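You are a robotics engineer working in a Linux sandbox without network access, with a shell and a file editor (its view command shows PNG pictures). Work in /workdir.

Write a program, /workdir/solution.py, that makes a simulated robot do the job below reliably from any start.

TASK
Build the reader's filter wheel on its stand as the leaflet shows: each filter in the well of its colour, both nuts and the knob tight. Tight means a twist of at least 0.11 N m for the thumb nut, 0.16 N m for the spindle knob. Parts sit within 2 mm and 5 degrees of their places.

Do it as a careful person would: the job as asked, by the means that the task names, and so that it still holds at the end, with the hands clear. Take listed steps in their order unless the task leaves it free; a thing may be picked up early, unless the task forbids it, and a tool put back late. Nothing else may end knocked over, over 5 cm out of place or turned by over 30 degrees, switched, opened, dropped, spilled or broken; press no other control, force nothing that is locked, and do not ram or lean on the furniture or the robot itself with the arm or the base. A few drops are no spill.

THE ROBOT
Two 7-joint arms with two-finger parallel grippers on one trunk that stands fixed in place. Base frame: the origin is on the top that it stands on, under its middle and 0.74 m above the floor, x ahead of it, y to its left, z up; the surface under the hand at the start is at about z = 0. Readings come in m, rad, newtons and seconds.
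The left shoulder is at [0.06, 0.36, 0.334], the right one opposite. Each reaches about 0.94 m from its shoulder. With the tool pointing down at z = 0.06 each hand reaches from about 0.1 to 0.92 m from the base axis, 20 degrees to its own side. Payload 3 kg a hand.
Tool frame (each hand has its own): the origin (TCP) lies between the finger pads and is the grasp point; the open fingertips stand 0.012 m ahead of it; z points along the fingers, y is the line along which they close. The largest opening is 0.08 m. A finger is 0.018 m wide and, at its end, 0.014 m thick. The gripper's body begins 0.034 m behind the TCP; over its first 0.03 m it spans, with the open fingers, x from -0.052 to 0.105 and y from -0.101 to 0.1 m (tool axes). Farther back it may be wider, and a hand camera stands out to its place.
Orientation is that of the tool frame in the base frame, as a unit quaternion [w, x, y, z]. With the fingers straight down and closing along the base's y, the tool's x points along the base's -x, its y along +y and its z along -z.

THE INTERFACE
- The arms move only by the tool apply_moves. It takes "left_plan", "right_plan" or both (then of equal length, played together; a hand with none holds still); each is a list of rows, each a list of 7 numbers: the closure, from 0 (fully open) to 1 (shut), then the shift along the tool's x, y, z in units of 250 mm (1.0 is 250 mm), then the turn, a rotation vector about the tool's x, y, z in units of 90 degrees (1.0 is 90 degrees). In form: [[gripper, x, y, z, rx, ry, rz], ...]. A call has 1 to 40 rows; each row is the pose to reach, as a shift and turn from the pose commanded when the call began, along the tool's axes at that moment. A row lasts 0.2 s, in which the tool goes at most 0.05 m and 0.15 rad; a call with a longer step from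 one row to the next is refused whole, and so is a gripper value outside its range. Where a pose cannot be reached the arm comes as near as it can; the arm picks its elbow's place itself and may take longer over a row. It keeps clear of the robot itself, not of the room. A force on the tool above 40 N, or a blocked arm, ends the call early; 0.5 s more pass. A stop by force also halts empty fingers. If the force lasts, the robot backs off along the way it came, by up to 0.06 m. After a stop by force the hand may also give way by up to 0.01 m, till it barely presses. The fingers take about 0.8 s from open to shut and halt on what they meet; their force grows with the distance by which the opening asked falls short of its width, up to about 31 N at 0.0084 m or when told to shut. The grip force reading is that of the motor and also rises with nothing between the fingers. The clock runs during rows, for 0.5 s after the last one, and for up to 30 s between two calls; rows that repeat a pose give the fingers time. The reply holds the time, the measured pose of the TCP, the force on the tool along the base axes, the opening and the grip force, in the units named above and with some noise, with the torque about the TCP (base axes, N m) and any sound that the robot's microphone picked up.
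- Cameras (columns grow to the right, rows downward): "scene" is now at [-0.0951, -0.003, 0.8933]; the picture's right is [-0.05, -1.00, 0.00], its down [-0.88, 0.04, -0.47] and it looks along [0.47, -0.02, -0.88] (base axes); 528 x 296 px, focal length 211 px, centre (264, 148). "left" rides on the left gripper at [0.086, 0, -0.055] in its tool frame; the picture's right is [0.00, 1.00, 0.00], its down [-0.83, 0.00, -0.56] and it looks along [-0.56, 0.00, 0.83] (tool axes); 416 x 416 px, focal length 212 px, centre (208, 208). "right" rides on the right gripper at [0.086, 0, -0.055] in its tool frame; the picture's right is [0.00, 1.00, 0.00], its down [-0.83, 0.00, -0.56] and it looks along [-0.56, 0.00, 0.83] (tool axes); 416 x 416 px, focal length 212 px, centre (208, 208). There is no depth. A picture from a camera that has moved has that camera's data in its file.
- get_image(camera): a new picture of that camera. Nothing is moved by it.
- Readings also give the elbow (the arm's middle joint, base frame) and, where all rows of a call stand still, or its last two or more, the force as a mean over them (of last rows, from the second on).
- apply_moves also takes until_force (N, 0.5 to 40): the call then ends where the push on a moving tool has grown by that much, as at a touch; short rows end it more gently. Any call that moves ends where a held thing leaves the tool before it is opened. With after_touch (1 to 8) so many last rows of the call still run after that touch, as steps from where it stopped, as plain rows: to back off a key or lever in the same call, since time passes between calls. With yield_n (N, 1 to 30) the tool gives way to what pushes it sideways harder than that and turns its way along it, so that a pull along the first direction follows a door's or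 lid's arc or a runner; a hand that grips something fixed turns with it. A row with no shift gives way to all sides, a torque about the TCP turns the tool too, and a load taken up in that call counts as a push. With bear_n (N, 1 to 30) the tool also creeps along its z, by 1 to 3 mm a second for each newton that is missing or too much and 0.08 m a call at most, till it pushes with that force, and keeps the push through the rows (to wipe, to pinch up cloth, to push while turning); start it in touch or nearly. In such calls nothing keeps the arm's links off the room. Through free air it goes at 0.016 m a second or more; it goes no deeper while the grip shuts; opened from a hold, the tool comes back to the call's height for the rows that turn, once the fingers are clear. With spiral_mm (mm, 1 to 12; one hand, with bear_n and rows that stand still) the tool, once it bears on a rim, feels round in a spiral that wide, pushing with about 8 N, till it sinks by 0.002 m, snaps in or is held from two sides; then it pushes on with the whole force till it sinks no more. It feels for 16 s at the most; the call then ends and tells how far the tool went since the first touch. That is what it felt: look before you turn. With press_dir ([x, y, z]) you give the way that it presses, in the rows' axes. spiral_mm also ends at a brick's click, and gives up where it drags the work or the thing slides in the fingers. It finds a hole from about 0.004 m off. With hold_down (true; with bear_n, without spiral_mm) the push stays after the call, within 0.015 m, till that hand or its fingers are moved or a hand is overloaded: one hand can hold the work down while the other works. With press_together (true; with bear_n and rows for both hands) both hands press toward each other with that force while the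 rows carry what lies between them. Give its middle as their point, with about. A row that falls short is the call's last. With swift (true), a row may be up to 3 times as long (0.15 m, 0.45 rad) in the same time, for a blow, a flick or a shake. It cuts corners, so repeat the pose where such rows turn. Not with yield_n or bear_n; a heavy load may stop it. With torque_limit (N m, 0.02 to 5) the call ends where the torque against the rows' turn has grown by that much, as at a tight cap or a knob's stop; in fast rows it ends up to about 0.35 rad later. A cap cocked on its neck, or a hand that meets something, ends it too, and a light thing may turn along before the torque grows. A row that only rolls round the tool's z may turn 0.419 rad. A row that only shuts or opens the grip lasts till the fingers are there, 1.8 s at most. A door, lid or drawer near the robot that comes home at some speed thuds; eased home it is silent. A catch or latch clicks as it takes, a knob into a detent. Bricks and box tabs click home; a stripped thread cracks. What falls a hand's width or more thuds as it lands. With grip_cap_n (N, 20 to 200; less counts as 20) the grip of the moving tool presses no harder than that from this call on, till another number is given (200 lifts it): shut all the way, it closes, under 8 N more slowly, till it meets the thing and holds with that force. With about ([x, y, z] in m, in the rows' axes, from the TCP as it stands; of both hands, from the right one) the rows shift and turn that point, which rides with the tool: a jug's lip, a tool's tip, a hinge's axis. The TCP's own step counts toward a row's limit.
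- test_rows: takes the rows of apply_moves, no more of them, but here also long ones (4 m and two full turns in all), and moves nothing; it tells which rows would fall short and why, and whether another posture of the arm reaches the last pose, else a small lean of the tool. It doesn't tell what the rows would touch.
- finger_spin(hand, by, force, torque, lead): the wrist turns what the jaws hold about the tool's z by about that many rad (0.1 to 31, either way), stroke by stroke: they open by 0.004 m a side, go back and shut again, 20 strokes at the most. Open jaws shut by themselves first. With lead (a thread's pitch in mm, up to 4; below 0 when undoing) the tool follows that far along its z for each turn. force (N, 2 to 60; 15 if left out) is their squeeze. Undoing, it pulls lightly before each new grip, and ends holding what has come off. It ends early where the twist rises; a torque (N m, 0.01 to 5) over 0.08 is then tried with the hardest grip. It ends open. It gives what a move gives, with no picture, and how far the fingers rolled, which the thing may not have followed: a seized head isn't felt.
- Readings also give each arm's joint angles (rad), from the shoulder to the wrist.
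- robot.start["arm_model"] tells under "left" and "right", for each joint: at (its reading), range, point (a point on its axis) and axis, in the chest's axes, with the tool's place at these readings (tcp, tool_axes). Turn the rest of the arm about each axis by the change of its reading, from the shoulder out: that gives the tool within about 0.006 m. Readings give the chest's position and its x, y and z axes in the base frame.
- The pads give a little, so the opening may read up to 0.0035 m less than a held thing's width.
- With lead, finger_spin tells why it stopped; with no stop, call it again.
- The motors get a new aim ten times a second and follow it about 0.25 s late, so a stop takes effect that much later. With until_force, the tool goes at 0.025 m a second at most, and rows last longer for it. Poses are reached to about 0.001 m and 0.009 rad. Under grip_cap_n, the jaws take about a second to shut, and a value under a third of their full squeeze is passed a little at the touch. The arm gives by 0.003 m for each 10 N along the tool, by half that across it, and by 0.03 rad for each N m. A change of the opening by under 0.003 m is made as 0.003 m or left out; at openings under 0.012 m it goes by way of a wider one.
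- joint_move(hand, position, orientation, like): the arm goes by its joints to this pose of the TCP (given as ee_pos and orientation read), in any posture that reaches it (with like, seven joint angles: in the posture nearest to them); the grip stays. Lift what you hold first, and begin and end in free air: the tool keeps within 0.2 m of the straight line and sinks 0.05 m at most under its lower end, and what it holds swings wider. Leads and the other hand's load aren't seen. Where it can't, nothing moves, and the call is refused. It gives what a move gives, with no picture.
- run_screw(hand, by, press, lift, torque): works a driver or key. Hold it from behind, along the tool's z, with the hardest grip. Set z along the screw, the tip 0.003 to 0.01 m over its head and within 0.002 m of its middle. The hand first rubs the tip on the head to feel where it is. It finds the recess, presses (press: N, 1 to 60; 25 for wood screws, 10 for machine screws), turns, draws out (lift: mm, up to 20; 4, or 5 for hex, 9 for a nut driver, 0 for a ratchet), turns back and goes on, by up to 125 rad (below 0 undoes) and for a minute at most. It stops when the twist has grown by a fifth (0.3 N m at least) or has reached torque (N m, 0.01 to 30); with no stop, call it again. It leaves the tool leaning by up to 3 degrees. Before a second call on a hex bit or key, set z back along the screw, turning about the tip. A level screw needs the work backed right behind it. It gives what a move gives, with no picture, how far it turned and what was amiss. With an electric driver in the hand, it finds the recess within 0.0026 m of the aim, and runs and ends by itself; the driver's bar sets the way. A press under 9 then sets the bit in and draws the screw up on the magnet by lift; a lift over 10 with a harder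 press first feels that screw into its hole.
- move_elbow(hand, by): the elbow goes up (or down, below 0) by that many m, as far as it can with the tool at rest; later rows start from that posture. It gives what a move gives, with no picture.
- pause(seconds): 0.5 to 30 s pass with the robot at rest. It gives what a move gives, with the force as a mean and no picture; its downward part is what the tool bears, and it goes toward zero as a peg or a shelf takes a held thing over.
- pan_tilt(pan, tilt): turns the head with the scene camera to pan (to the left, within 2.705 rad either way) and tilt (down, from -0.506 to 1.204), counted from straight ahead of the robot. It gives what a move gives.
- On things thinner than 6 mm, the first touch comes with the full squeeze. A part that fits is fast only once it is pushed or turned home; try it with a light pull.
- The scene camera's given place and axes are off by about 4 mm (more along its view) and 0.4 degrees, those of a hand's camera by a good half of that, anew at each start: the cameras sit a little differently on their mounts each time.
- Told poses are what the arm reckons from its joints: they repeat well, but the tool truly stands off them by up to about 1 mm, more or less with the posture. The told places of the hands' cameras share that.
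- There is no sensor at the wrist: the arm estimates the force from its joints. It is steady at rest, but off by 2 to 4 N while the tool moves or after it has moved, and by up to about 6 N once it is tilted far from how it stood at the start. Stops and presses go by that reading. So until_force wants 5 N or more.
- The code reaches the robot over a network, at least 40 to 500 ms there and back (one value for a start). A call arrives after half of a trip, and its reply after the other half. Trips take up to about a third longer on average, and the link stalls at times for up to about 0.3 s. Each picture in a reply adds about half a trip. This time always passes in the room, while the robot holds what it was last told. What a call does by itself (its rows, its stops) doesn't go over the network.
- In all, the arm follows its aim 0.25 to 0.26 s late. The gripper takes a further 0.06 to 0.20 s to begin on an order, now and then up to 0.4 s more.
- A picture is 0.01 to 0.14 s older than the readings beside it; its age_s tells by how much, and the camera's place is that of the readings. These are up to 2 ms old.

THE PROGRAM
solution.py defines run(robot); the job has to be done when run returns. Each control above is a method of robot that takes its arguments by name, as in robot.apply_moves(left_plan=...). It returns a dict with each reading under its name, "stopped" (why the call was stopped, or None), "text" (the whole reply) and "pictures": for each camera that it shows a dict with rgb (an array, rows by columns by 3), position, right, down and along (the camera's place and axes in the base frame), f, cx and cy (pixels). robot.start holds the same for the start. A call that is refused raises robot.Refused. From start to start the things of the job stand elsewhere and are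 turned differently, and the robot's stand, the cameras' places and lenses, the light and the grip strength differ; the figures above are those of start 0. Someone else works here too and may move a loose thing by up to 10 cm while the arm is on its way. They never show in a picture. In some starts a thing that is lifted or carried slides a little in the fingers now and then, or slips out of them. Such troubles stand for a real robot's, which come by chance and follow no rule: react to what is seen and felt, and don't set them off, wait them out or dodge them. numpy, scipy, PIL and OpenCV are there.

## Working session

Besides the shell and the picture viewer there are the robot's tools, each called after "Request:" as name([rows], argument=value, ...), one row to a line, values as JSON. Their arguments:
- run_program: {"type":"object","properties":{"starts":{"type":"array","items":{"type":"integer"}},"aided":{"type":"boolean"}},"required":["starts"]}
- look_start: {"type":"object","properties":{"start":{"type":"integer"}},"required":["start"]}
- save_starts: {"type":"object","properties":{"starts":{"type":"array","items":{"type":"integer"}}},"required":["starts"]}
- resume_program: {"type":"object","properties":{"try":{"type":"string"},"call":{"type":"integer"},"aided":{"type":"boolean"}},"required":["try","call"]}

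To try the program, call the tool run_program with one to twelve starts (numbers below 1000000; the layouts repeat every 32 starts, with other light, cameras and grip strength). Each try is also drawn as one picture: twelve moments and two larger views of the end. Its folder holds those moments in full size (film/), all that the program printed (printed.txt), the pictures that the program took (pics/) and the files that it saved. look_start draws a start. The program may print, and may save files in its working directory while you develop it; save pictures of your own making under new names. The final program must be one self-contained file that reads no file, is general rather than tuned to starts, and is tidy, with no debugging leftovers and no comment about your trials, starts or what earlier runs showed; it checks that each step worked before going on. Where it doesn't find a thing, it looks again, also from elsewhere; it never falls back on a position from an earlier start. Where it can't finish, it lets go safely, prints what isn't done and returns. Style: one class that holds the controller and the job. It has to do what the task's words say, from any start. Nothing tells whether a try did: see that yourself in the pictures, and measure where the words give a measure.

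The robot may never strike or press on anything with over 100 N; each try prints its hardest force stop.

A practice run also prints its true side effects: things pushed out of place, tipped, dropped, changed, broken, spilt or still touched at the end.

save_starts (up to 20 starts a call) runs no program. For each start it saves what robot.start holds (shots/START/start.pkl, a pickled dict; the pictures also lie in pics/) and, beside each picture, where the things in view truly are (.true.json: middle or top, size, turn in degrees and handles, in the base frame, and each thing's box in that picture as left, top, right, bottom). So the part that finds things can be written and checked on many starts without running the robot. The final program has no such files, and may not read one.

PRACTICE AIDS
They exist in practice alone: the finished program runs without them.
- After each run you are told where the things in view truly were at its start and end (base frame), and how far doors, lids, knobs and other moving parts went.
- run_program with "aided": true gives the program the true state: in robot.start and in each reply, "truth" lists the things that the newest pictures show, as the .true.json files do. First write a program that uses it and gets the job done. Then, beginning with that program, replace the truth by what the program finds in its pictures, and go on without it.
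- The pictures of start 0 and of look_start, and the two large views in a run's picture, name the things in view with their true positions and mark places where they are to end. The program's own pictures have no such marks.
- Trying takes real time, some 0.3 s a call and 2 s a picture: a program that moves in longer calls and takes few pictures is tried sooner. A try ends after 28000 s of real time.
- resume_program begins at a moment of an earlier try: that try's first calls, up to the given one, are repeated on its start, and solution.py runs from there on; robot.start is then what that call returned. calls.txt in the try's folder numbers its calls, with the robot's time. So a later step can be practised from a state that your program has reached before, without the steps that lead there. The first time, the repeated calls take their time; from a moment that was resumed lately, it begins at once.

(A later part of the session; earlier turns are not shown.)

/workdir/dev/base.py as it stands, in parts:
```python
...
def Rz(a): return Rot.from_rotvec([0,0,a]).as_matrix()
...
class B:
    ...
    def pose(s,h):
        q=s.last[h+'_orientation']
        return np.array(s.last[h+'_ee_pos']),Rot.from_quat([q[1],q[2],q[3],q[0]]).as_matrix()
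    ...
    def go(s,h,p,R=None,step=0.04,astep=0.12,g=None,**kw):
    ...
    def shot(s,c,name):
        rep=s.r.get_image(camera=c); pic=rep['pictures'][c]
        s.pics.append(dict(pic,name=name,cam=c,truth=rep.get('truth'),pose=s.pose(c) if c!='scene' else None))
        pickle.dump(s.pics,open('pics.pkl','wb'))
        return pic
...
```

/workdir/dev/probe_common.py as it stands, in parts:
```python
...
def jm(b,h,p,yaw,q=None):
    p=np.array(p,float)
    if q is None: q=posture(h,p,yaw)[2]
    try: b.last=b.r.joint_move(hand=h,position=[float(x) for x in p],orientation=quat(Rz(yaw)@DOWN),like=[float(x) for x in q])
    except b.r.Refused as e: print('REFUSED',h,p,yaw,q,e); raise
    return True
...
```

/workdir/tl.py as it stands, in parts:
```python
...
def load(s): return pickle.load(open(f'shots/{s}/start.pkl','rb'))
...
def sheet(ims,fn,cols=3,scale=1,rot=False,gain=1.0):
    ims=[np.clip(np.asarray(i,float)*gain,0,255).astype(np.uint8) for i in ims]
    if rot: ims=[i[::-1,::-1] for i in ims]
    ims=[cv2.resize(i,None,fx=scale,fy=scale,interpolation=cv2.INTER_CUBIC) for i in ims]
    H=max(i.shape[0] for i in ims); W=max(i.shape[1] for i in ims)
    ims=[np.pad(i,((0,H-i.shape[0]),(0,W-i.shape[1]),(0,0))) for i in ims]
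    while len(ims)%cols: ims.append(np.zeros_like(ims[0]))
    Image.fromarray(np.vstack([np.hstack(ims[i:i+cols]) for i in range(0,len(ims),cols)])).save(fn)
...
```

Request:
resume_program(try="runs/010_start0", call=253, aided=true)

```text
start 0: the program ran to its end; ended at 1072 s after 150 calls; force stops 0; side effects: none; picture: runs/011_start0/film.png
truly, at the start (base frame, m): filter wheel middle [0.262, 0.15, 0.017], turned 157.0 degrees; optical filter middle [0.191, -0.1, 0.007], turned 121.0 degrees; optical filter middle [0.423, -0.268, 0.007], turned -132.0 degrees; optical filter middle [0.198, -0.247, 0.007], turned 71.0 degrees; optical filter middle [0.453, -0.189, 0.007], turned 47.0 degrees; optical filter middle [0.244, -0.454, 0.007], turned -144.0 degrees; optical filter middle [0.429, -0.36, 0.007], turned 171.0 degrees; optical filter middle [0.199, -0.339, 0.007], turned 50.0 degrees; optical filter middle [0.461, -0.093, 0.007], turned -24.0 degrees; retaining plate middle [0.535, 0.355, 0.008], turned 68.0 degrees; drive pulley middle [0.548, -0.372, 0.007], turned -92.0 degrees; thumb nut middle [0.424, 0.087, 0.007], turned -12.0 degrees; thumb nut middle [0.469, -0.003, 0.007], turned -77.0 degrees; spindle knob middle [0.414, -0.476, 0.01], turned -120.0 degrees; filter holder middle [0.305, -0.28, 0.004], turned -90.0 degrees; leaflet middle [0.617, -0.042, 0.133], turned -88.0 degrees
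truly, at the end (base frame, m): filter wheel middle [0.33, -0.055, 0.045], turned -91.0 degrees; optical filter middle [0.283, -0.034, 0.038], turned 98.0 degrees; optical filter middle [0.198, -0.247, 0.007], turned 71.0 degrees; optical filter middle [0.244, -0.454, 0.007], turned -144.0 degrees; optical filter middle [0.349, -0.104, 0.038], turned 161.0 degrees; optical filter middle [0.199, -0.339, 0.007], turned 50.0 degrees; optical filter middle [0.282, -0.074, 0.038], turned 58.0 degrees; retaining plate middle [0.33, -0.056, 0.053], turned 88.0 degrees; drive pulley middle [0.33, -0.055, 0.069], turned -44.0 degrees; thumb nut middle [0.424, 0.087, 0.007], turned -12.0 degrees; thumb nut middle [0.329, -0.118, 0.055], turned -31.0 degrees; spindle knob middle [0.33, -0.055, 0.086], turned -74.0 degrees; filter holder middle [0.305, -0.28, 0.004], turned -90.0 degrees; leaflet middle [0.617, -0.042, 0.133], turned -88.0 degrees
trokes: 3
     truth thumb nut [0.33, -0.118, 0.055] 39.0 0
spin 0.08 t 906.8 [ 329.4 -118.    65.2] F [0.5, 0.7, 0.2] T [-0.09, 0.03, -0.11] w 0.0301 | the twist at the wrist rose to the torque asked for
     >> stops so far: 1, the hardest at 40 N | fingers rolled: 0.733 | strokes: 2 | stopped: the twist at the wrist rose to the torque asked for
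     truth thumb nut [0.33, -0.118, 0.055] -13.0 0
spin 0.12 t 918.7 [ 328.1 -118.1   65. ] F [1.6, -0.1, -0.5] T [0.09, 0.19, 0.0] w 0.031 | the twist at the wrist rose to the torque asked for
     >> stops so far: 1, the hardest at 40 N | fingers rolled: 0.035 | strokes: 2 | stopped: the twist at the wrist rose to the torque asked for
     truth thumb nut [0.329, -0.118, 0.055] -20.0 0
spin 0.16 t 930.8 [ 328.3 -118.2   64.9] F [1.0, 0.0, 0.3] T [-0.01, 0.16, -0.09] w 0.031 | the twist at the wrist rose to the torque asked for
     >> stops so far: 1, the hardest at 40 N | fingers rolled: 0.035 | strokes: 2 | stopped: the twist at the wrist rose to the torque asked for
     truth thumb nut [0.329, -0.118, 0.055] -26.0 0
spin 0.20 t 943.2 [ 328.4 -119.    64.4] F [0.8, -0.2, 1.7] T [-0.01, 0.18, -0.11] w 0.0302 | None
     >> stops so far: 1, the hardest at 40 N | fingers rolled: 3.002 | strokes: 2
     truth thumb nut [0.329, -0.118, 0.055] -28.0 0
spin 0.25 t 968.5 [ 328.6 -118.7   64.5] F [0.2, 1.3, 2.2] T [-0.17, 0.06, 0.05] w 0.0313 | None
     >> stops so far: 1, the hardest at 40 N | fingers rolled: 3.002 | strokes: 3
     truth thumb nut [0.329, -0.118, 0.055] -31.0 0
spin 0.30 t 993.5 [ 328.5 -118.1   64.3] F [0.2, 0.8, -0.4] T [0.0, 0.12, -0.04] w 0.031 | None
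     >> stops so far: 1, the hardest at 40 N | fingers rolled: 3.002 | strokes: 3
     truth thumb nut [0.329, -0.118, 0.055] -31.0 0
spin 0.40 t 1015.8 [ 328.7 -118.5   64.3] F [0.4, 0.2, -0.3] T [0.02, 0.02, -0.03] w 0.0302 | None
     >> stops so far: 1, the hardest at 40 N | fingers rolled: 3.002 | strokes: 3
     truth thumb nut [0.329, -0.118, 0.055] -31.0 0
spin 0.50 t 1037.8 [ 328.7 -118.2   64.2] F [1.4, -1.1, -0.1] T [-0.02, 0.21, -0.05] w 0.0304 | None
     >> stops so far: 1, the hardest at 40 N | fingers rolled: 3.002 | strokes: 3
     truth thumb nut [0.329, -0.118, 0.055] -31.0 0
spin 0.70 t 1071.0 [ 328.5 -118.1   64. ] F [-0.9, 0.2, 0.3] T [0.01, 0.0, -0.08] w 0.0313 | None
     >> stops so far: 1, the hardest at 40 N | fingers rolled: 3.002 | strokes: 5
     truth thumb nut [0.329, -0.118, 0.055] -31.0 0
   grip 0.03 0.0313 0.0
```

```bash
cd /workdir; cat runs/011_start0/printed.txt | cut -c1-260
```

```text
===== knob
     truth spindle knob [0.33, -0.055, 0.086] -72.0 0
undo t 637.2 [330.1 -55.7  93.1] F [-0.9, -2.7, -0.7] T [0.35, -0.13, -0.14] w 0.0479 | None
     >> stops so far: 1, the hardest at 40 N | fingers rolled: -1.204 | strokes: 3
     truth spindle knob [0.33, -0.055, 0.086] 1.0 0
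   grip 0 0.031 30.9
   q7 -0.948 T -0.05 yaw -3.0
   q7 -0.888 T -0.02 yaw -6.0
   q7 -0.817 T -0.06 yaw -10.0
   q7 -0.761 T 0.02 yaw -14.0
   q7 -0.686 T -0.02 yaw -18.0
   q7 -0.618 T -0.12 yaw -22.0
   q7 -0.552 T -0.12 yaw -26.0
   q7 -0.485 T -0.11 yaw -30.0
   q7 -0.417 T 0.08 yaw -34.0
   q7 -0.353 T -0.16 yaw -38.0
   q7 -0.29 T -0.11 yaw -41.0
   q7 -0.216 T -0.04 yaw -46.0
   q7 -0.152 T -0.09 yaw -49.0
   q7 -0.091 T 0.05 yaw -53.0
   q7 -0.023 T 0.13 yaw -57.0
   q7 0.044 T 0.05 yaw -59.0
   q7 0.11 T 0.17 yaw -61.0
   q7 0.176 T 0.19 yaw -65.0
   q7 0.243 T 0.19 yaw -68.0
   q7 0.316 T 0.18 yaw -72.0
   q7 0.379 T 0.22 yaw -74.0
   q7 0.447 T 0.34 yaw -74.0
   grip 0.046 0.0455 0.0
undo t 687.9 [329.9 -54.9  93.4] F [1.3, -0.3, 0.8] T [0.0, 0.21, -0.13] w 0.0482 | None
     >> stops so far: 1, the hardest at 40 N | fingers rolled: -1.204 | strokes: 2
     truth spindle knob [0.33, -0.055, 0.086] -5.0 0
spin 0.08 t 702.6 [330.2 -55.2  93. ] F [-1.0, -1.2, 0.1] T [0.11, 0.02, -0.09] w 0.049 | the twist at the wrist rose to the torque asked for
     >> stops so far: 1, the hardest at 40 N | fingers rolled: 0.716 | strokes: 2 | stopped: the twist at the wrist rose to the torque asked for
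     truth spindle knob [0.33, -0.055, 0.086] -51.0 0
spin 0.12 t 715.5 [330.  -55.2  92.6] F [0.4, -1.3, 0.4] T [0.09, 0.15, -0.03] w 0.0475 | the twist at the wrist rose to the torque asked for
     >> stops so far: 1, the hardest at 40 N | fingers rolled: 0.035 | strokes: 2 | stopped: the twist at the wrist rose to the torque asked for
     truth spindle knob [0.33, -0.055, 0.086] -58.0 0
spin 0.16 t 728.1 [330.  -55.3  92.6] F [0.1, -1.1, 0.2] T [0.19, 0.05, -0.11] w 0.0475 | the twist at the wrist rose to the torque asked for
     >> stops so far: 1, the hardest at 40 N | fingers rolled: 0.035 | strokes: 2 | stopped: the twist at the wrist rose to the torque asked for
     truth spindle knob [0.33, -0.055, 0.086] -63.0 0
spin 0.20 t 740.5 [329.9 -55.3  92.5] F [1.0, -1.4, 0.5] T [0.18, 0.2, -0.11] w 0.0475 | the twist at the wrist rose to the torque asked for
     >> stops so far: 1, the hardest at 40 N | fingers rolled: 0.035 | strokes: 2 | stopped: the twist at the wrist rose to the torque asked for
     truth spindle knob [0.33, -0.055, 0.086] -67.0 0
spin 0.25 t 753.1 [329.9 -55.3  92.5] F [0.9, 0.3, 0.2] T [0.09, 0.15, -0.08] w 0.0475 | the twist at the wrist rose to the torque asked for
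     >> stops so far: 1, the hardest at 40 N | fingers rolled: 0.017 | strokes: 2 | stopped: the twist at the wrist rose to the torque asked for
     truth spindle knob [0.33, -0.055, 0.086] -72.0 0
spin 0.30 t 765.8 [329.9 -55.4  92.5] F [1.1, 0.6, -1.7] T [-0.04, 0.14, -0.22] w 0.0477 | the twist at the wrist rose to the torque asked for
     >> stops so far: 1, the hardest at 40 N | fingers rolled: 0.035 | strokes: 2 | stopped: the twist at the wrist rose to the torque asked for
     truth spindle knob [0.33, -0.055, 0.086] -74.0 0
spin 0.40 t 780.8 [329.7 -55.1  92.5] F [1.3, -0.6, 0.9] T [0.11, 0.16, -0.1] w 0.0477 | the twist at the wrist rose to the torque asked for
     >> stops so far: 1, the hardest at 40 N | fingers rolled: 0.506 | strokes: 2 | stopped: the twist at the wrist rose to the torque asked for
     truth spindle knob [0.33, -0.055, 0.086] -74.0 0
spin 0.50 t 800.3 [330.5 -54.8  92.6] F [0.3, -1.2, -0.8] T [0.09, -0.01, -0.03] w 0.0481 | None
     >> stops so far: 1, the hardest at 40 N | fingers rolled: 3.002 | strokes: 3
     truth spindle knob [0.33, -0.055, 0.086] -74.0 0
spin 0.70 t 818.8 [328.5 -54.4  94.8] F [2.4, -1.8, 1.1] T [0.2, 0.36, 0.0] w 0.0484 | None
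     >> stops so far: 1, the hardest at 40 N | fingers rolled: 3.002 | strokes: 2
     truth spindle knob [0.33, -0.055, 0.086] -74.0 0
   grip 0.05 0.0484 0.2
===== nut
     truth thumb nut [0.329, -0.118, 0.055] -31.0 0
undo t 841.3 [ 330.1 -117.1   65.8] F [-0.3, -1.2, 0.1] T [0.07, 0.07, -0.06] w 0.0299 | None
     >> stops so far: 1, the hardest at 40 N | fingers rolled: -1.204 | strokes: 3
     truth thumb nut [0.33, -0.118, 0.055] 38.0 0
   grip 0 0.0187 31.1
   q7 -1.025 T -0.11 yaw 34.0
   q7 -0.962 T 0.02 yaw 30.0
   q7 -0.895 T -0.03 yaw 26.0
   q7 -0.833 T -0.07 yaw 22.0
   q7 -0.77 T -0.08 yaw 18.0
   q7 -0.705 T -0.02 yaw 14.0
   q7 -0.642 T -0.06 yaw 10.0
   q7 -0.572 T -0.09 yaw 5.0
   q7 -0.511 T -0.09 yaw 2.0
   q7 -0.45 T 0.04 yaw -2.0
   q7 -0.386 T 0.1 yaw -6.0
   q7 -0.323 T 0.0 yaw -10.0
   q7 -0.253 T 0.02 yaw -14.0
   q7 -0.185 T 0.16 yaw -18.0
   q7 -0.124 T 0.1 yaw -21.0
   q7 -0.07 T 0.12 yaw -24.0
   q7 -0.007 T 0.0 yaw -27.0
   q7 0.065 T 0.01 yaw -31.0
   q7 0.129 T 0.18 yaw -31.0
   q7 0.197 T 0.09 yaw -31.0
   q7 0.267 T 0.08 yaw -31.0
   q7 0.325 T 0.05 yaw -31.0
   grip 0.03 0.0301 0.1
undo t 892.1 [ 329.5 -118.1   65.6] F [1.6, -0.8, 1.2] T [0.07, 0.17, -0.08] w 0.0299 | None
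     >> stops so far: 1, the hardest at 40 N | fingers rolled: -1.204 | strokes: 3
     truth thumb nut [0.33, -0.118, 0.055] 39.0 0
spin 0.08 t 906.8 [ 329.4 -118.    65.2] F [0.5, 0.7, 0.2] T [-0.09, 0.03, -0.11] w 0.0301 | the twist at the wrist rose to the torque asked for
     >> stops so far: 1, the hardest at 40 N | fingers rolled: 0.733 | strokes: 2 | stopped: the twist at the wrist rose to the torque asked for
     truth thumb nut [0.33, -0.118, 0.055] -13.0 0
spin 0.12 t 918.7 [ 328.1 -118.1   65. ] F [1.6, -0.1, -0.5] T [0.09, 0.19, 0.0] w 0.031 | the twist at the wrist rose to the torque asked for
     >> stops so far: 1, the hardest at 40 N | fingers rolled: 0.035 | strokes: 2 | stopped: the twist at the wrist rose to the torque asked for
     truth thumb nut [0.329, -0.118, 0.055] -20.0 0
spin 0.16 t 930.8 [ 328.3 -118.2   64.9] F [1.0, 0.0, 0.3] T [-0.01, 0.16, -0.09] w 0.031 | the twist at the wrist rose to the torque asked for
     >> stops so far: 1, the hardest at 40 N | fingers rolled: 0.035 | strokes: 2 | stopped: the twist at the wrist rose to the torque asked for
     truth thumb nut [0.329, -0.118, 0.055] -26.0 0
spin 0.20 t 943.2 [ 328.4 -119.    64.4] F [0.8, -0.2, 1.7] T [-0.01, 0.18, -0.11] w 0.0302 | None
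     >> stops so far: 1, the hardest at 40 N | fingers rolled: 3.002 | strokes: 2
     truth thumb nut [0.329, -0.118, 0.055] -28.0 0
spin 0.25 t 968.5 [ 328.6 -118.7   64.5] F [0.2, 1.3, 2.2] T [-0.17, 0.06, 0.05] w 0.0313 | None
     >> stops so far: 1, the hardest at 40 N | fingers rolled: 3.002 | strokes: 3
     truth thumb nut [0.329, -0.118, 0.055] -31.0 0
spin 0.30 t 993.5 [ 328.5 -118.1   64.3] F [0.2, 0.8, -0.4] T [0.0, 0.12, -0.04] w 0.031 | None
     >> stops so far: 1, the hardest at 40 N | fingers rolled: 3.002 | strokes: 3
     truth thumb nut [0.329, -0.118, 0.055] -31.0 0
spin 0.40 t 1015.8 [ 328.7 -118.5   64.3] F [0.4, 0.2, -0.3] T [0.02, 0.02, -0.03] w 0.0302 | None
     >> stops so far: 1, the hardest at 40 N | fingers rolled: 3.002 | strokes: 3
     truth thumb nut [0.329, -0.118, 0.055] -31.0 0
spin 0.50 t 1037.8 [ 328.7 -118.2   64.2] F [1.4, -1.1, -0.1] T [-0.02, 0.21, -0.05] w 0.0304 | None
     >> stops so far: 1, the hardest at 40 N | fingers rolled: 3.002 | strokes: 3
     truth thumb nut [0.329, -0.118, 0.055] -31.0 0
spin 0.70 t 1071.0 [ 328.5 -118.1   64. ] F [-0.9, 0.2, 0.3] T [0.01, 0.0, -0.08] w 0.0313 | None
     >> stops so far: 1, the hardest at 40 N | fingers rolled: 3.002 | strokes: 5
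     truth thumb nut [0.329, -0.118, 0.055] -31.0 0
   grip 0.03 0.0313 0.0
```

```bash
cd /workdir; for r in runs/0*; do echo $r $(stat -c %y $r/printed.txt $r/film.png 2>/dev/null | cut -c12-19) first pic: $(ls -tr $r/pics/* 2>/dev/null | head -1 | xargs -r stat -c %y | cut -c12-19) $(tail -1 $r/calls.txt 2>/dev/null); done; ls runs/011_start0 runs/011_start0/pics | head -30; nproc; free -m
```

```text
runs/002_start1 first pic: 00:00:00
runs/003_start0 01:14:05 00:00:00 first pic: 00:00:00 66 80.1 s apply_moves
runs/004_start0 01:23:57 00:00:00 first pic: 00:00:00 124 135.1 s get_image
runs/005_start0 01:33:49 00:00:00 first pic: 00:00:00 96 155.4 s get_image
runs/006_start0 01:38:11 00:00:00 first pic: 00:00:00 28 39.8 s get_image
runs/007_start0 01:44:25 00:00:00 first pic: 00:00:00 134 171.4 s get_image
runs/008_start0 01:48:23 00:00:00 first pic: 00:00:00 119 161.4 s apply_moves
runs/009_start0 01:55:08 00:00:00 first pic: 00:00:00 180 313.2 s get_image
runs/010_start0 02:10:51 00:00:00 first pic: 00:00:00 253 617.6 s get_image
runs/011_start0 02:45:59 00:00:00 first pic: 00:00:00 403 1072.3 s apply_moves
runs/011_start0:
calls.txt
film
film.png
pics
pics.pkl
printed.txt
solution.py

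runs/011_start0/pics:
298_right.json
298_right.png
302_right.json
302_right.png
304_right.json
304_right.png
308_right.json
308_right.png
310_right.json
310_right.png
312_right.json
312_right.png
314_right.json
314_right.png
316_right.json
316_right.png
319_right.json
319_right.png
321_right.json
321_right.png
2
               total        used        free      shared  buff/cache   available
Mem:            3984         273        3766          13         136        3711
Swap:              0           0           0
```

```bash
cd /workdir; cat > dev/p10.py <<'E'
def run(robot):
    b=B(robot)
    for h in ('left','right'):
        p,R=b.pose(h); b.go(h,[p[0],p[1],max(p[2],0.36)],R)
    order=('left','right') if b.pose('left')[0][1]<-b.pose('right')[0][1] else ('right','left')
    for h in order: jm(b,h,[0.45,0.36 if h=='left' else -0.36,0.34],0)
    b.last=robot.pan_tilt(pan=0,tilt=1.12); b.shot('scene','scene')
    T=b.pics[-1]['truth']+robot.start['truth']
    def view(h,x,y,z,yaw,name):
        try: jm(b,h,[x,y,z],yaw); b.shot(h,name)
        except Exception as e: print('skip',h,x,y,z,yaw,e)
    for v in ((0.40,-0.38,0.22,0),(0.38,-0.02,0.22,0),(0.26,-0.03,0.22,3.14),(0.42,-0.40,0.22,3.14)): view('right',*v,'survey')
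    T=[t for p in b.pics for t in p['truth']]+T
    H=[t for t in T if t['name']=='filter holder'][0]['centre']; S=np.array([H[0]+0.025,H[1]+0.225,0])
    for h,sg in (('right',1),('left',-1)):
        if h=='left':
            for v in ((0.42,0.36,0.22,0),(0.42,0.36,0.22,-3.14)): view('left',*v,'survey')
        for yaw,dx,dy,z in ((3.6,0,0,0.16),(2.4,0.04,0.05,0.14),(1.2,-0.03,0,0.2),(0.2,0.04,-0.05,0.14),(-0.8,0,0,0.16)):
            p=S+Rz(sg*yaw)@[dx,dy,z]; view(h,*p,sg*yaw,'stand')
        jm(b,h,[0.45,-0.36*sg,0.34],0)
E
cat dev/base.py dev/ik.py dev/probe_common.py dev/p10.py > solution.py
```

```text
(no output)
```

Request:
run_program(starts=[1,2,3,4,5,6,7,8,9,11,13,14], aided=true)

```text
start 1: the program ran to its end; ended at 62 s after 40 calls; force stops 0; side effects: none; picture: runs/012_start1/film.png
truly, at the start (base frame, m): filter wheel middle [0.218, 0.105, 0.017], turned -170.0 degrees; optical filter middle [0.213, -0.293, 0.007], turned 63.0 degrees; optical filter middle [0.394, -0.176, 0.007], turned -113.0 degrees; optical filter middle [0.188, -0.128, 0.007], turned 168.0 degrees; optical filter middle [0.349, -0.429, 0.007], turned -77.0 degrees; optical filter middle [0.502, -0.1, 0.007], turned -21.0 degrees; optical filter middle [0.493, -0.05, 0.007], turned 56.0 degrees; optical filter middle [0.225, -0.367, 0.007], turned 36.0 degrees; retaining plate middle [0.438, 0.314, 0.008], turned -92.0 degrees; drive pulley middle [0.405, -0.504, 0.007], turned 36.0 degrees; thumb nut middle [0.491, 0.001, 0.007], turned -161.0 degrees; thumb nut middle [0.479, -0.291, 0.007], turned -69.0 degrees; spindle knob middle [0.419, -0.233, 0.01], turned 23.0 degrees; leaflet middle [0.634, -0.055, 0.133], turned -90.0 degrees
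truly, at the end (base frame, m): filter wheel middle [0.218, 0.105, 0.017], turned -170.0 degrees; optical filter middle [0.213, -0.293, 0.007], turned 63.0 degrees; optical filter middle [0.394, -0.176, 0.007], turned -113.0 degrees; optical filter middle [0.188, -0.128, 0.007], turned 168.0 degrees; optical filter middle [0.349, -0.429, 0.007], turned -77.0 degrees; optical filter middle [0.41, -0.334, 0.007], turned 140.0 degrees; optical filter middle [0.502, -0.1, 0.007], turned -21.0 degrees; optical filter middle [0.493, -0.05, 0.007], turned 56.0 degrees; optical filter middle [0.225, -0.367, 0.007], turned 36.0 degrees; retaining plate middle [0.438, 0.314, 0.008], turned -92.0 degrees; drive pulley middle [0.405, -0.504, 0.007], turned 36.0 degrees; thumb nut middle [0.491, 0.001, 0.007], turned -161.0 degrees; thumb nut middle [0.479, -0.291, 0.007], turned -69.0 degrees; spindle knob middle [0.419, -0.233, 0.01], turned 23.0 degrees; filter holder middle [0.305, -0.28, 0.004], turned -90.0 degrees; leaflet middle [0.634, -0.055, 0.133], turned -90.0 degrees

start 2: the program ran to its end; ended at 62 s after 40 calls; force stops 0; side effects: none; picture: runs/012_start2/film.png
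truly, at the start (base frame, m): filter wheel middle [0.154, 0.204, 0.017], turned -75.0 degrees; optical filter middle [0.471, 0.125, 0.007], turned 163.0 degrees; optical filter middle [0.516, -0.251, 0.007], turned 15.0 degrees; optical filter middle [0.48, -0.007, 0.007], turned 34.0 degrees; optical filter middle [0.468, -0.226, 0.007], turned -72.0 degrees; retaining plate middle [0.475, 0.414, 0.008], turned -30.0 degrees; drive pulley middle [0.162, -0.051, 0.007], turned -17.0 degrees; thumb nut middle [0.484, -0.394, 0.007], turned -128.0 degrees; spindle knob middle [0.43, -0.169, 0.01], turned -149.0 degrees; leaflet middle [0.626, 0.042, 0.133], turned -90.0 degrees; filter holder middle [0.305, -0.18, 0.004], turned -90.0 degrees
truly, at the end (base frame, m): filter wheel middle [0.154, 0.204, 0.017], turned -75.0 degrees; optical filter middle [0.471, 0.125, 0.007], turned 163.0 degrees; optical filter middle [0.516, -0.251, 0.007], turned 15.0 degrees; optical filter middle [0.48, -0.007, 0.007], turned 34.0 degrees; optical filter middle [0.468, -0.226, 0.007], turned -72.0 degrees; optical filter middle [0.286, -0.066, 0.007], turned -137.0 degrees; optical filter middle [0.399, -0.086, 0.007], turned -152.0 degrees; optical filter middle [0.32, -0.333, 0.007], turned -21.0 degrees; retaining plate middle [0.475, 0.414, 0.008], turned -30.0 degrees; drive pulley middle [0.162, -0.051, 0.007], turned -17.0 degrees; thumb nut middle [0.484, -0.394, 0.007], turned -128.0 degrees; spindle knob middle [0.43, -0.169, 0.01], turned -149.0 degrees; filter holder middle [0.305, -0.18, 0.004], turned -90.0 degrees; leaflet middle [0.626, 0.042, 0.133], turned -90.0 degrees

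start 3: the program ran to its end; ended at 66 s after 40 calls; force stops 0; side effects: none; picture: runs/012_start3/film.png
truly, at the start (base frame, m): filter wheel middle [0.137, 0.195, 0.017], turned 135.0 degrees; optical filter middle [0.211, -0.029, 0.007], turned 5.0 degrees; optical filter middle [0.462, -0.125, 0.007], turned -73.0 degrees; optical filter middle [0.132, -0.164, 0.007], turned 11.0 degrees; optical filter middle [0.394, -0.317, 0.007], turned 8.0 degrees; optical filter middle [0.147, 0.019, 0.007], turned -154.0 degrees; optical filter middle [0.4, -0.126, 0.007], turned -49.0 degrees; optical filter middle [0.458, 0.022, 0.007], turned -17.0 degrees; optical filter middle [0.411, 0.21, 0.007], turned -121.0 degrees; retaining plate middle [0.43, 0.456, 0.008], turned 31.0 degrees; drive pulley middle [0.214, -0.335, 0.007], turned -74.0 degrees; spindle knob middle [0.463, -0.301, 0.01], turned -120.0 degrees; leaflet middle [0.615, 0.04, 0.133], turned -90.0 degrees; filter holder middle [0.305, -0.18, 0.004], turned -90.0 degrees
truly, at the end (base frame, m): filter wheel middle [0.137, 0.195, 0.017], turned 135.0 degrees; optical filter middle [0.211, -0.029, 0.007], turned 5.0 degrees; optical filter middle [0.462, -0.125, 0.007], turned -73.0 degrees; optical filter middle [0.132, -0.164, 0.007], turned 11.0 degrees; optical filter middle [0.394, -0.317, 0.007], turned 8.0 degrees; optical filter middle [0.147, 0.019, 0.007], turned -154.0 degrees; optical filter middle [0.4, -0.126, 0.007], turned -49.0 degrees; optical filter middle [0.458, 0.022, 0.007], turned -17.0 degrees; optical filter middle [0.411, 0.21, 0.007], turned -121.0 degrees; retaining plate middle [0.43, 0.456, 0.008], turned 31.0 degrees; drive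 pulley middle [0.214, -0.335, 0.007], turned -74.0 degrees; thumb nut middle [0.325, 0.195, 0.007], turned -168.0 degrees; spindle knob middle [0.463, -0.301, 0.01], turned -120.0 degrees; filter holder middle [0.305, -0.18, 0.004], turned -90.0 degrees; leaflet middle [0.615, 0.04, 0.133], turned -90.0 degrees

start 4: the program ran to its end; ended at 61 s after 40 calls; force stops 0; side effects: none; picture: runs/012_start4/film.png
truly, at the start (base frame, m): filter wheel middle [0.175, 0.114, 0.017], turned -34.0 degrees; optical filter middle [0.455, -0.184, 0.007], turned -64.0 degrees; optical filter middle [0.456, -0.291, 0.007], turned 46.0 degrees; optical filter middle [0.45, -0.372, 0.007], turned 69.0 degrees; optical filter middle [0.395, -0.311, 0.007], turned -42.0 degrees; optical filter middle [0.328, -0.482, 0.007], turned -132.0 degrees; optical filter middle [0.579, -0.406, 0.007], turned 111.0 degrees; optical filter middle [0.492, -0.133, 0.007], turned -140.0 degrees; retaining plate middle [0.382, 0.345, 0.008], turned -178.0 degrees; drive pulley middle [0.18, -0.274, 0.007], turned 76.0 degrees; thumb nut middle [0.283, -0.406, 0.007], turned 46.0 degrees; leaflet middle [0.631, -0.047, 0.133], turned -90.0 degrees; filter holder middle [0.305, -0.28, 0.004], turned -90.0 degrees
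truly, at the end (base frame, m): filter wheel middle [0.175, 0.114, 0.017], turned -34.0 degrees; optical filter middle [0.455, -0.184, 0.007], turned -64.0 degrees; optical filter middle [0.456, -0.291, 0.007], turned 46.0 degrees; optical filter middle [0.45, -0.372, 0.007], turned 69.0 degrees; optical filter middle [0.395, -0.311, 0.007], turned -42.0 degrees; optical filter middle [0.328, -0.482, 0.007], turned -132.0 degrees; optical filter middle [0.579, -0.406, 0.007], turned 111.0 degrees; optical filter middle [0.492, -0.133, 0.007], turned -140.0 degrees; retaining plate middle [0.382, 0.345, 0.008], turned -178.0 degrees; drive pulley middle [0.18, -0.274, 0.007], turned 76.0 degrees; thumb nut middle [0.458, 0.0, 0.007], turned -72.0 degrees; filter holder middle [0.305, -0.28, 0.004], turned -90.0 degrees; leaflet middle [0.631, -0.047, 0.133], turned -90.0 degrees

start 5: the program ran to its end; ended at 61 s after 40 calls; force stops 0; side effects: none; picture: runs/012_start5/film.png
truly, at the start (base frame, m): filter wheel middle [0.315, 0.283, 0.017], turned 165.0 degrees; optical filter middle [0.407, -0.162, 0.007], turned 109.0 degrees; optical filter middle [0.431, -0.287, 0.007], turned -60.0 degrees; optical filter middle [0.102, -0.131, 0.007], turned 153.0 degrees; optical filter middle [0.356, 0.162, 0.007], turned 156.0 degrees; optical filter middle [0.016, -0.122, 0.007], turned 4.0 degrees; optical filter middle [0.105, -0.234, 0.007], turned 134.0 degrees; optical filter middle [0.292, -0.251, 0.007], turned 166.0 degrees; optical filter middle [0.369, 0.033, 0.007], turned 117.0 degrees; retaining plate middle [0.223, 0.555, 0.008], turned 8.0 degrees; drive pulley middle [0.365, -0.235, 0.007], turned -80.0 degrees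; thumb nut middle [0.368, -0.068, 0.007], turned 43.0 degrees; spindle knob middle [0.347, -0.118, 0.01], turned -17.0 degrees; leaflet middle [0.534, 0.095, 0.133], turned -90.0 degrees
truly, at the end (base frame, m): filter wheel middle [0.315, 0.283, 0.017], turned 165.0 degrees; optical filter middle [0.407, -0.162, 0.007], turned 109.0 degrees; optical filter middle [0.431, -0.287, 0.007], turned -60.0 degrees; optical filter middle [0.102, -0.131, 0.007], turned 153.0 degrees; optical filter middle [0.356, 0.162, 0.007], turned 156.0 degrees; optical filter middle [0.016, -0.122, 0.007], turned 4.0 degrees; optical filter middle [0.105, -0.234, 0.007], turned 134.0 degrees; optical filter middle [0.292, -0.251, 0.007], turned 166.0 degrees; optical filter middle [0.369, 0.033, 0.007], turned 117.0 degrees; retaining plate middle [0.223, 0.555, 0.008], turned 8.0 degrees; drive pulley middle [0.365, -0.235, 0.007], turned -80.0 degrees; thumb nut middle [0.368, -0.068, 0.007], turned 43.0 degrees; spindle knob middle [0.347, -0.118, 0.01], turned -17.0 degrees; leaflet middle [0.534, 0.095, 0.133], turned -90.0 degrees

start 6: the program ran to its end; ended at 56 s after 40 calls; force stops 0; side effects: none; picture: runs/012_start6/film.png
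truly, at the start (base frame, m): filter wheel middle [0.143, 0.202, 0.017], turned 56.0 degrees; optical filter middle [0.357, -0.343, 0.007], turned -46.0 degrees; optical filter middle [0.219, -0.358, 0.007], turned -29.0 degrees; optical filter middle [0.353, -0.181, 0.007], turned -168.0 degrees; optical filter middle [0.379, 0.113, 0.007], turned -143.0 degrees; optical filter middle [0.441, -0.173, 0.007], turned 58.0 degrees; optical filter middle [0.094, -0.06, 0.007], turned 128.0 degrees; retaining plate middle [0.426, 0.383, 0.008], turned -6.0 degrees; drive pulley middle [0.375, -0.244, 0.007], turned -173.0 degrees; thumb nut middle [0.401, -0.113, 0.007], turned -150.0 degrees; spindle knob middle [0.439, -0.289, 0.01], turned -179.0 degrees; leaflet middle [0.584, -0.005, 0.133], turned -90.0 degrees; filter holder middle [0.255, -0.23, 0.004], turned -90.0 degrees
truly, at the end (base frame, m): filter wheel middle [0.143, 0.202, 0.017], turned 56.0 degrees; optical filter middle [0.357, -0.343, 0.007], turned -46.0 degrees; optical filter middle [0.353, -0.181, 0.007], turned -168.0 degrees; optical filter middle [0.379, 0.113, 0.007], turned -143.0 degrees; optical filter middle [0.309, -0.429, 0.007], turned 5.0 degrees; optical filter middle [0.441, -0.173, 0.007], turned 58.0 degrees; optical filter middle [0.136, 0.015, 0.007], turned 154.0 degrees; retaining plate middle [0.426, 0.383, 0.008], turned -6.0 degrees; drive pulley middle [0.375, -0.244, 0.007], turned -173.0 degrees; thumb nut middle [0.401, -0.113, 0.007], turned -150.0 degrees; spindle knob middle [0.439, -0.289, 0.01], turned -179.0 degrees; filter holder middle [0.255, -0.23, 0.004], turned -90.0 degrees

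start 7: the program ran to its end; ended at 55 s after 40 calls; force stops 0; side effects: none; picture: runs/012_start7/film.png
truly, at the start (base frame, m): filter wheel middle [0.228, 0.272, 0.017], turned -130.0 degrees; optical filter middle [0.495, -0.084, 0.007], turned 119.0 degrees; optical filter middle [0.496, 0.018, 0.007], turned 112.0 degrees; optical filter middle [0.487, 0.204, 0.007], turned -92.0 degrees; optical filter middle [0.476, -0.286, 0.007], turned -81.0 degrees; optical filter middle [0.376, -0.317, 0.007], turned 13.0 degrees; retaining plate middle [0.504, 0.371, 0.008], turned 84.0 degrees; drive pulley middle [0.59, -0.248, 0.007], turned 175.0 degrees; thumb nut middle [0.396, -0.075, 0.007], turned -75.0 degrees; spindle knob middle [0.476, -0.138, 0.01], turned 85.0 degrees; leaflet middle [0.634, 0.045, 0.133], turned -90.0 degrees; filter holder middle [0.305, -0.18, 0.004], turned -90.0 degrees
truly, at the end (base frame, m): filter wheel middle [0.228, 0.272, 0.017], turned -130.0 degrees; optical filter middle [0.495, -0.084, 0.007], turned 119.0 degrees; optical filter middle [0.496, 0.018, 0.007], turned 112.0 degrees; optical filter middle [0.487, 0.204, 0.007], turned -92.0 degrees; optical filter middle [0.476, -0.286, 0.007], turned -81.0 degrees; optical filter middle [0.376, -0.317, 0.007], turned 13.0 degrees; optical filter middle [0.184, 0.003, 0.007], turned -13.0 degrees; retaining plate middle [0.504, 0.371, 0.008], turned 84.0 degrees; drive pulley middle [0.59, -0.248, 0.007], turned 175.0 degrees; thumb nut middle [0.396, -0.075, 0.007], turned -75.0 degrees; spindle knob middle [0.476, -0.138, 0.01], turned 85.0 degrees; filter holder middle [0.305, -0.18, 0.004], turned -90.0 degrees; leaflet middle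 [0.634, 0.045, 0.133], turned -90.0 degrees

start 8: the program ran to its end; ended at 60 s after 40 calls; force stops 0; side effects: none; picture: runs/012_start8/film.png
truly, at the start (base frame, m): filter wheel middle [0.227, 0.296, 0.017], turned -136.0 degrees; optical filter middle [0.404, 0.186, 0.007], turned 170.0 degrees; optical filter middle [0.407, -0.109, 0.007], turned 47.0 degrees; optical filter middle [0.587, -0.223, 0.007], turned 118.0 degrees; optical filter middle [0.482, 0.087, 0.007], turned 123.0 degrees; optical filter middle [0.374, -0.058, 0.007], turned -27.0 degrees; retaining plate middle [0.58, 0.398, 0.008], turned 70.0 degrees; drive pulley middle [0.437, -0.185, 0.007], turned -41.0 degrees; thumb nut middle [0.473, -0.028, 0.007], turned -132.0 degrees; spindle knob middle [0.14, 0.009, 0.01], turned -137.0 degrees; leaflet middle [0.634, 0.045, 0.133], turned -90.0 degrees; filter holder middle [0.305, -0.18, 0.004], turned -90.0 degrees
truly, at the end (base frame, m): filter wheel middle [0.227, 0.296, 0.017], turned -136.0 degrees; optical filter middle [0.404, 0.186, 0.007], turned 170.0 degrees; optical filter middle [0.407, -0.109, 0.007], turned 47.0 degrees; optical filter middle [0.587, -0.223, 0.007], turned 118.0 degrees; optical filter middle [0.482, 0.087, 0.007], turned 123.0 degrees; optical filter middle [0.374, -0.058, 0.007], turned -27.0 degrees; optical filter middle [0.194, 0.051, 0.007], turned 74.0 degrees; optical filter middle [0.401, -0.301, 0.007], turned -5.0 degrees; retaining plate middle [0.58, 0.398, 0.008], turned 70.0 degrees; drive pulley middle [0.437, -0.185, 0.007], turned -41.0 degrees; thumb nut middle [0.473, -0.028, 0.007], turned -132.0 degrees; spindle knob middle [0.14,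 0.009, 0.01], turned -137.0 degrees; filter holder middle [0.305, -0.18, 0.004], turned -90.0 degrees; leaflet middle [0.634, 0.045, 0.133], turned -90.0 degrees

start 9: the program ran to its end; ended at 60 s after 40 calls; force stops 0; side effects: none; picture: runs/012_start9/film.png
truly, at the start (base frame, m): filter wheel middle [0.225, 0.262, 0.017], turned 170.0 degrees; optical filter middle [0.428, -0.394, 0.007], turned -104.0 degrees; optical filter middle [0.48, 0.009, 0.007], turned -52.0 degrees; optical filter middle [0.398, -0.484, 0.007], turned 64.0 degrees; retaining plate middle [0.437, 0.32, 0.008], turned 173.0 degrees; drive pulley middle [0.453, -0.08, 0.007], turned -170.0 degrees; thumb nut middle [0.471, -0.208, 0.007], turned 55.0 degrees; spindle knob middle [0.494, -0.286, 0.01], turned 86.0 degrees; leaflet middle [0.634, -0.055, 0.133], turned -90.0 degrees
truly, at the end (base frame, m): filter wheel middle [0.225, 0.262, 0.017], turned 170.0 degrees; optical filter middle [0.198, 0.016, 0.007], turned -106.0 degrees; optical filter middle [0.428, -0.394, 0.007], turned -104.0 degrees; optical filter middle [0.48, 0.009, 0.007], turned -52.0 degrees; optical filter middle [0.192, -0.104, 0.007], turned 124.0 degrees; optical filter middle [0.398, -0.484, 0.007], turned 64.0 degrees; retaining plate middle [0.437, 0.32, 0.008], turned 173.0 degrees; drive pulley middle [0.453, -0.08, 0.007], turned -170.0 degrees; thumb nut middle [0.471, -0.208, 0.007], turned 55.0 degrees; spindle knob middle [0.494, -0.286, 0.01], turned 86.0 degrees; filter holder middle [0.305, -0.28, 0.004], turned -90.0 degrees; leaflet middle [0.634, -0.055, 0.133], turned -90.0 degrees

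start 11: the program ran to its end; ended at 66 s after 40 calls; force stops 0; side effects: none; picture: runs/012_start11/film.png
truly, at the start (base frame, m): filter wheel middle [0.356, 0.25, 0.017], turned 90.0 degrees; optical filter middle [0.437, -0.02, 0.007], turned -45.0 degrees; retaining plate middle [0.413, 0.439, 0.008], turned 102.0 degrees; drive pulley middle [0.568, -0.198, 0.007], turned -150.0 degrees; spindle knob middle [0.41, -0.356, 0.01], turned -16.0 degrees; leaflet middle [0.595, 0.077, 0.133], turned -84.0 degrees
truly, at the end (base frame, m): filter wheel middle [0.356, 0.25, 0.017], turned 90.0 degrees; optical filter middle [0.311, -0.374, 0.007], turned -23.0 degrees; optical filter middle [0.437, -0.02, 0.007], turned -45.0 degrees; optical filter middle [0.444, -0.239, 0.007], turned -132.0 degrees; optical filter middle [0.206, 0.033, 0.007], turned -12.0 degrees; optical filter middle [0.444, -0.176, 0.007], turned 107.0 degrees; retaining plate middle [0.413, 0.439, 0.008], turned 102.0 degrees; drive pulley middle [0.568, -0.198, 0.007], turned -150.0 degrees; thumb nut middle [0.402, -0.111, 0.007], turned 35.0 degrees; spindle knob middle [0.41, -0.356, 0.01], turned -16.0 degrees; leaflet middle [0.595, 0.077, 0.133], turned -84.0 degrees; filter holder middle [0.305, -0.18, 0.004], turned -90.0 degrees

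start 13: the program ran to its end; ended at 70 s after 40 calls; force stops 0; side effects: none; picture: runs/012_start13/film.png
truly, at the start (base frame, m): filter wheel middle [0.315, 0.145, 0.017], turned -90.0 degrees; optical filter middle [0.499, -0.198, 0.007], turned -42.0 degrees; optical filter middle [0.437, 0.041, 0.007], turned -57.0 degrees; optical filter middle [0.448, -0.238, 0.007], turned -59.0 degrees; optical filter middle [0.401, -0.31, 0.007], turned 123.0 degrees; optical filter middle [0.515, -0.303, 0.007], turned 172.0 degrees; optical filter middle [0.496, -0.026, 0.007], turned -14.0 degrees; retaining plate middle [0.378, 0.369, 0.008], turned 141.0 degrees; thumb nut middle [0.385, -0.21, 0.007], turned 127.0 degrees; thumb nut middle [0.453, -0.107, 0.007], turned -20.0 degrees; spindle knob middle [0.463, -0.338, 0.01], turned 79.0 degrees; leaflet middle [0.634, -0.055, 0.133], turned -90.0 degrees; filter holder middle [0.305, -0.28, 0.004], turned -90.0 degrees
truly, at the end (base frame, m): filter wheel middle [0.315, 0.145, 0.017], turned -90.0 degrees; optical filter middle [0.499, -0.198, 0.007], turned -42.0 degrees; optical filter middle [0.437, 0.041, 0.007], turned -57.0 degrees; optical filter middle [0.448, -0.238, 0.007], turned -59.0 degrees; optical filter middle [0.401, -0.31, 0.007], turned 123.0 degrees; optical filter middle [0.515, -0.303, 0.007], turned 172.0 degrees; optical filter middle [0.496, -0.026, 0.007], turned -14.0 degrees; optical filter middle [0.146, -0.04, 0.007], turned 63.0 degrees; retaining plate middle [0.378, 0.369, 0.008], turned 141.0 degrees; thumb nut middle [0.385, -0.21, 0.007], turned 127.0 degrees; thumb nut middle [0.453, -0.107, 0.007], turned -20.0 degrees; spindle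 knob middle [0.463, -0.338, 0.01], turned 79.0 degrees; filter holder middle [0.305, -0.28, 0.004], turned -90.0 degrees; leaflet middle [0.634, -0.055, 0.133], turned -90.0 degrees

start 14: the program ran to its end; ended at 58 s after 40 calls; force stops 0; side effects: none; picture: runs/012_start14/film.png
truly, at the start (base frame, m): filter wheel middle [0.157, 0.205, 0.017], turned -157.0 degrees; optical filter middle [0.132, 0.033, 0.007], turned 44.0 degrees; optical filter middle [0.466, -0.313, 0.007], turned -17.0 degrees; optical filter middle [0.164, -0.173, 0.007], turned 171.0 degrees; optical filter middle [0.437, -0.081, 0.007], turned 6.0 degrees; optical filter middle [0.559, -0.354, 0.007], turned -158.0 degrees; optical filter middle [0.188, 0.069, 0.007], turned 68.0 degrees; optical filter middle [0.527, -0.214, 0.007], turned -159.0 degrees; optical filter middle [0.437, -0.267, 0.007], turned -91.0 degrees; retaining plate middle [0.317, 0.438, 0.008], turned 173.0 degrees; drive pulley middle [0.08, -0.05, 0.007], turned 103.0 degrees; spindle knob middle [0.465, -0.204, 0.01], turned -174.0 degrees; leaflet middle [0.591, 0.093, 0.133], turned -91.0 degrees; filter holder middle [0.305, -0.18, 0.004], turned -90.0 degrees
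truly, at the end (base frame, m): filter wheel middle [0.157, 0.205, 0.017], turned -157.0 degrees; optical filter middle [0.132, 0.033, 0.007], turned 44.0 degrees; optical filter middle [0.466, -0.313, 0.007], turned -17.0 degrees; optical filter middle [0.164, -0.173, 0.007], turned 171.0 degrees; optical filter middle [0.437, -0.081, 0.007], turned 6.0 degrees; optical filter middle [0.559, -0.354, 0.007], turned -158.0 degrees; optical filter middle [0.188, 0.069, 0.007], turned 68.0 degrees; optical filter middle [0.527, -0.214, 0.007], turned -159.0 degrees; optical filter middle [0.437, -0.267, 0.007], turned -91.0 degrees; retaining plate middle [0.317, 0.438, 0.008], turned 173.0 degrees; drive pulley middle [0.08, -0.05, 0.007], turned 103.0 degrees; thumb nut middle [0.387, -0.115, 0.007], turned 170.0 degrees; spindle knob middle [0.465, -0.204, 0.01], turned -174.0 degrees; leaflet middle [0.591, 0.093, 0.133], turned -91.0 degrees; filter holder middle [0.305, -0.18, 0.004], turned -90.0 degrees
```

```bash
cd /workdir; for r in runs/01[2-9]* runs/02*; do echo $r $(stat -c %y $r/printed.txt | cut -c12-19) $(tail -1 $r/calls.txt 2>/dev/null); cat $r/printed.txt | cut -c1-200; done
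```

```text
runs/012_start1 02:55:51 40 62.4 s joint_move
runs/012_start11 02:55:48 40 65.5 s joint_move
runs/012_start13 02:54:16 40 70.0 s joint_move
runs/012_start14 02:52:58 40 58.2 s joint_move
runs/012_start2 02:54:30 40 61.7 s joint_move
runs/012_start3 02:54:21 40 65.3 s joint_move
runs/012_start4 02:54:14 40 61.3 s joint_move
runs/012_start5 02:52:58 40 61.2 s joint_move
runs/012_start6 02:55:50 40 55.7 s joint_move
runs/012_start7 02:52:57 40 55.1 s joint_move
runs/012_start8 02:52:56 40 59.9 s joint_move
runs/012_start9 02:55:54 40 59.5 s joint_move
runs/02*stat: cannot statx 'runs/02*/printed.txt': No such file or directory
cat: 'runs/02*/printed.txt': No such file or directory
```

```bash
cd /workdir; python3 - <<'E'
from tl import *
ims=[]
for s in (2,4,5,7,9,14):
    P=pickle.load(open(f'runs/012_start{s}/pics.pkl','rb'))
    ims+=[p['rgb'] for p in P[1:5]]+[P[10]['rgb']]
sheet(ims[:15],'v/a.png',cols=5,scale=1,rot=True,gain=1.3)
sheet(ims[15:],'v/b.png',cols=5,scale=1,rot=True,gain=1.3)
E
```

```text
(no output)
```

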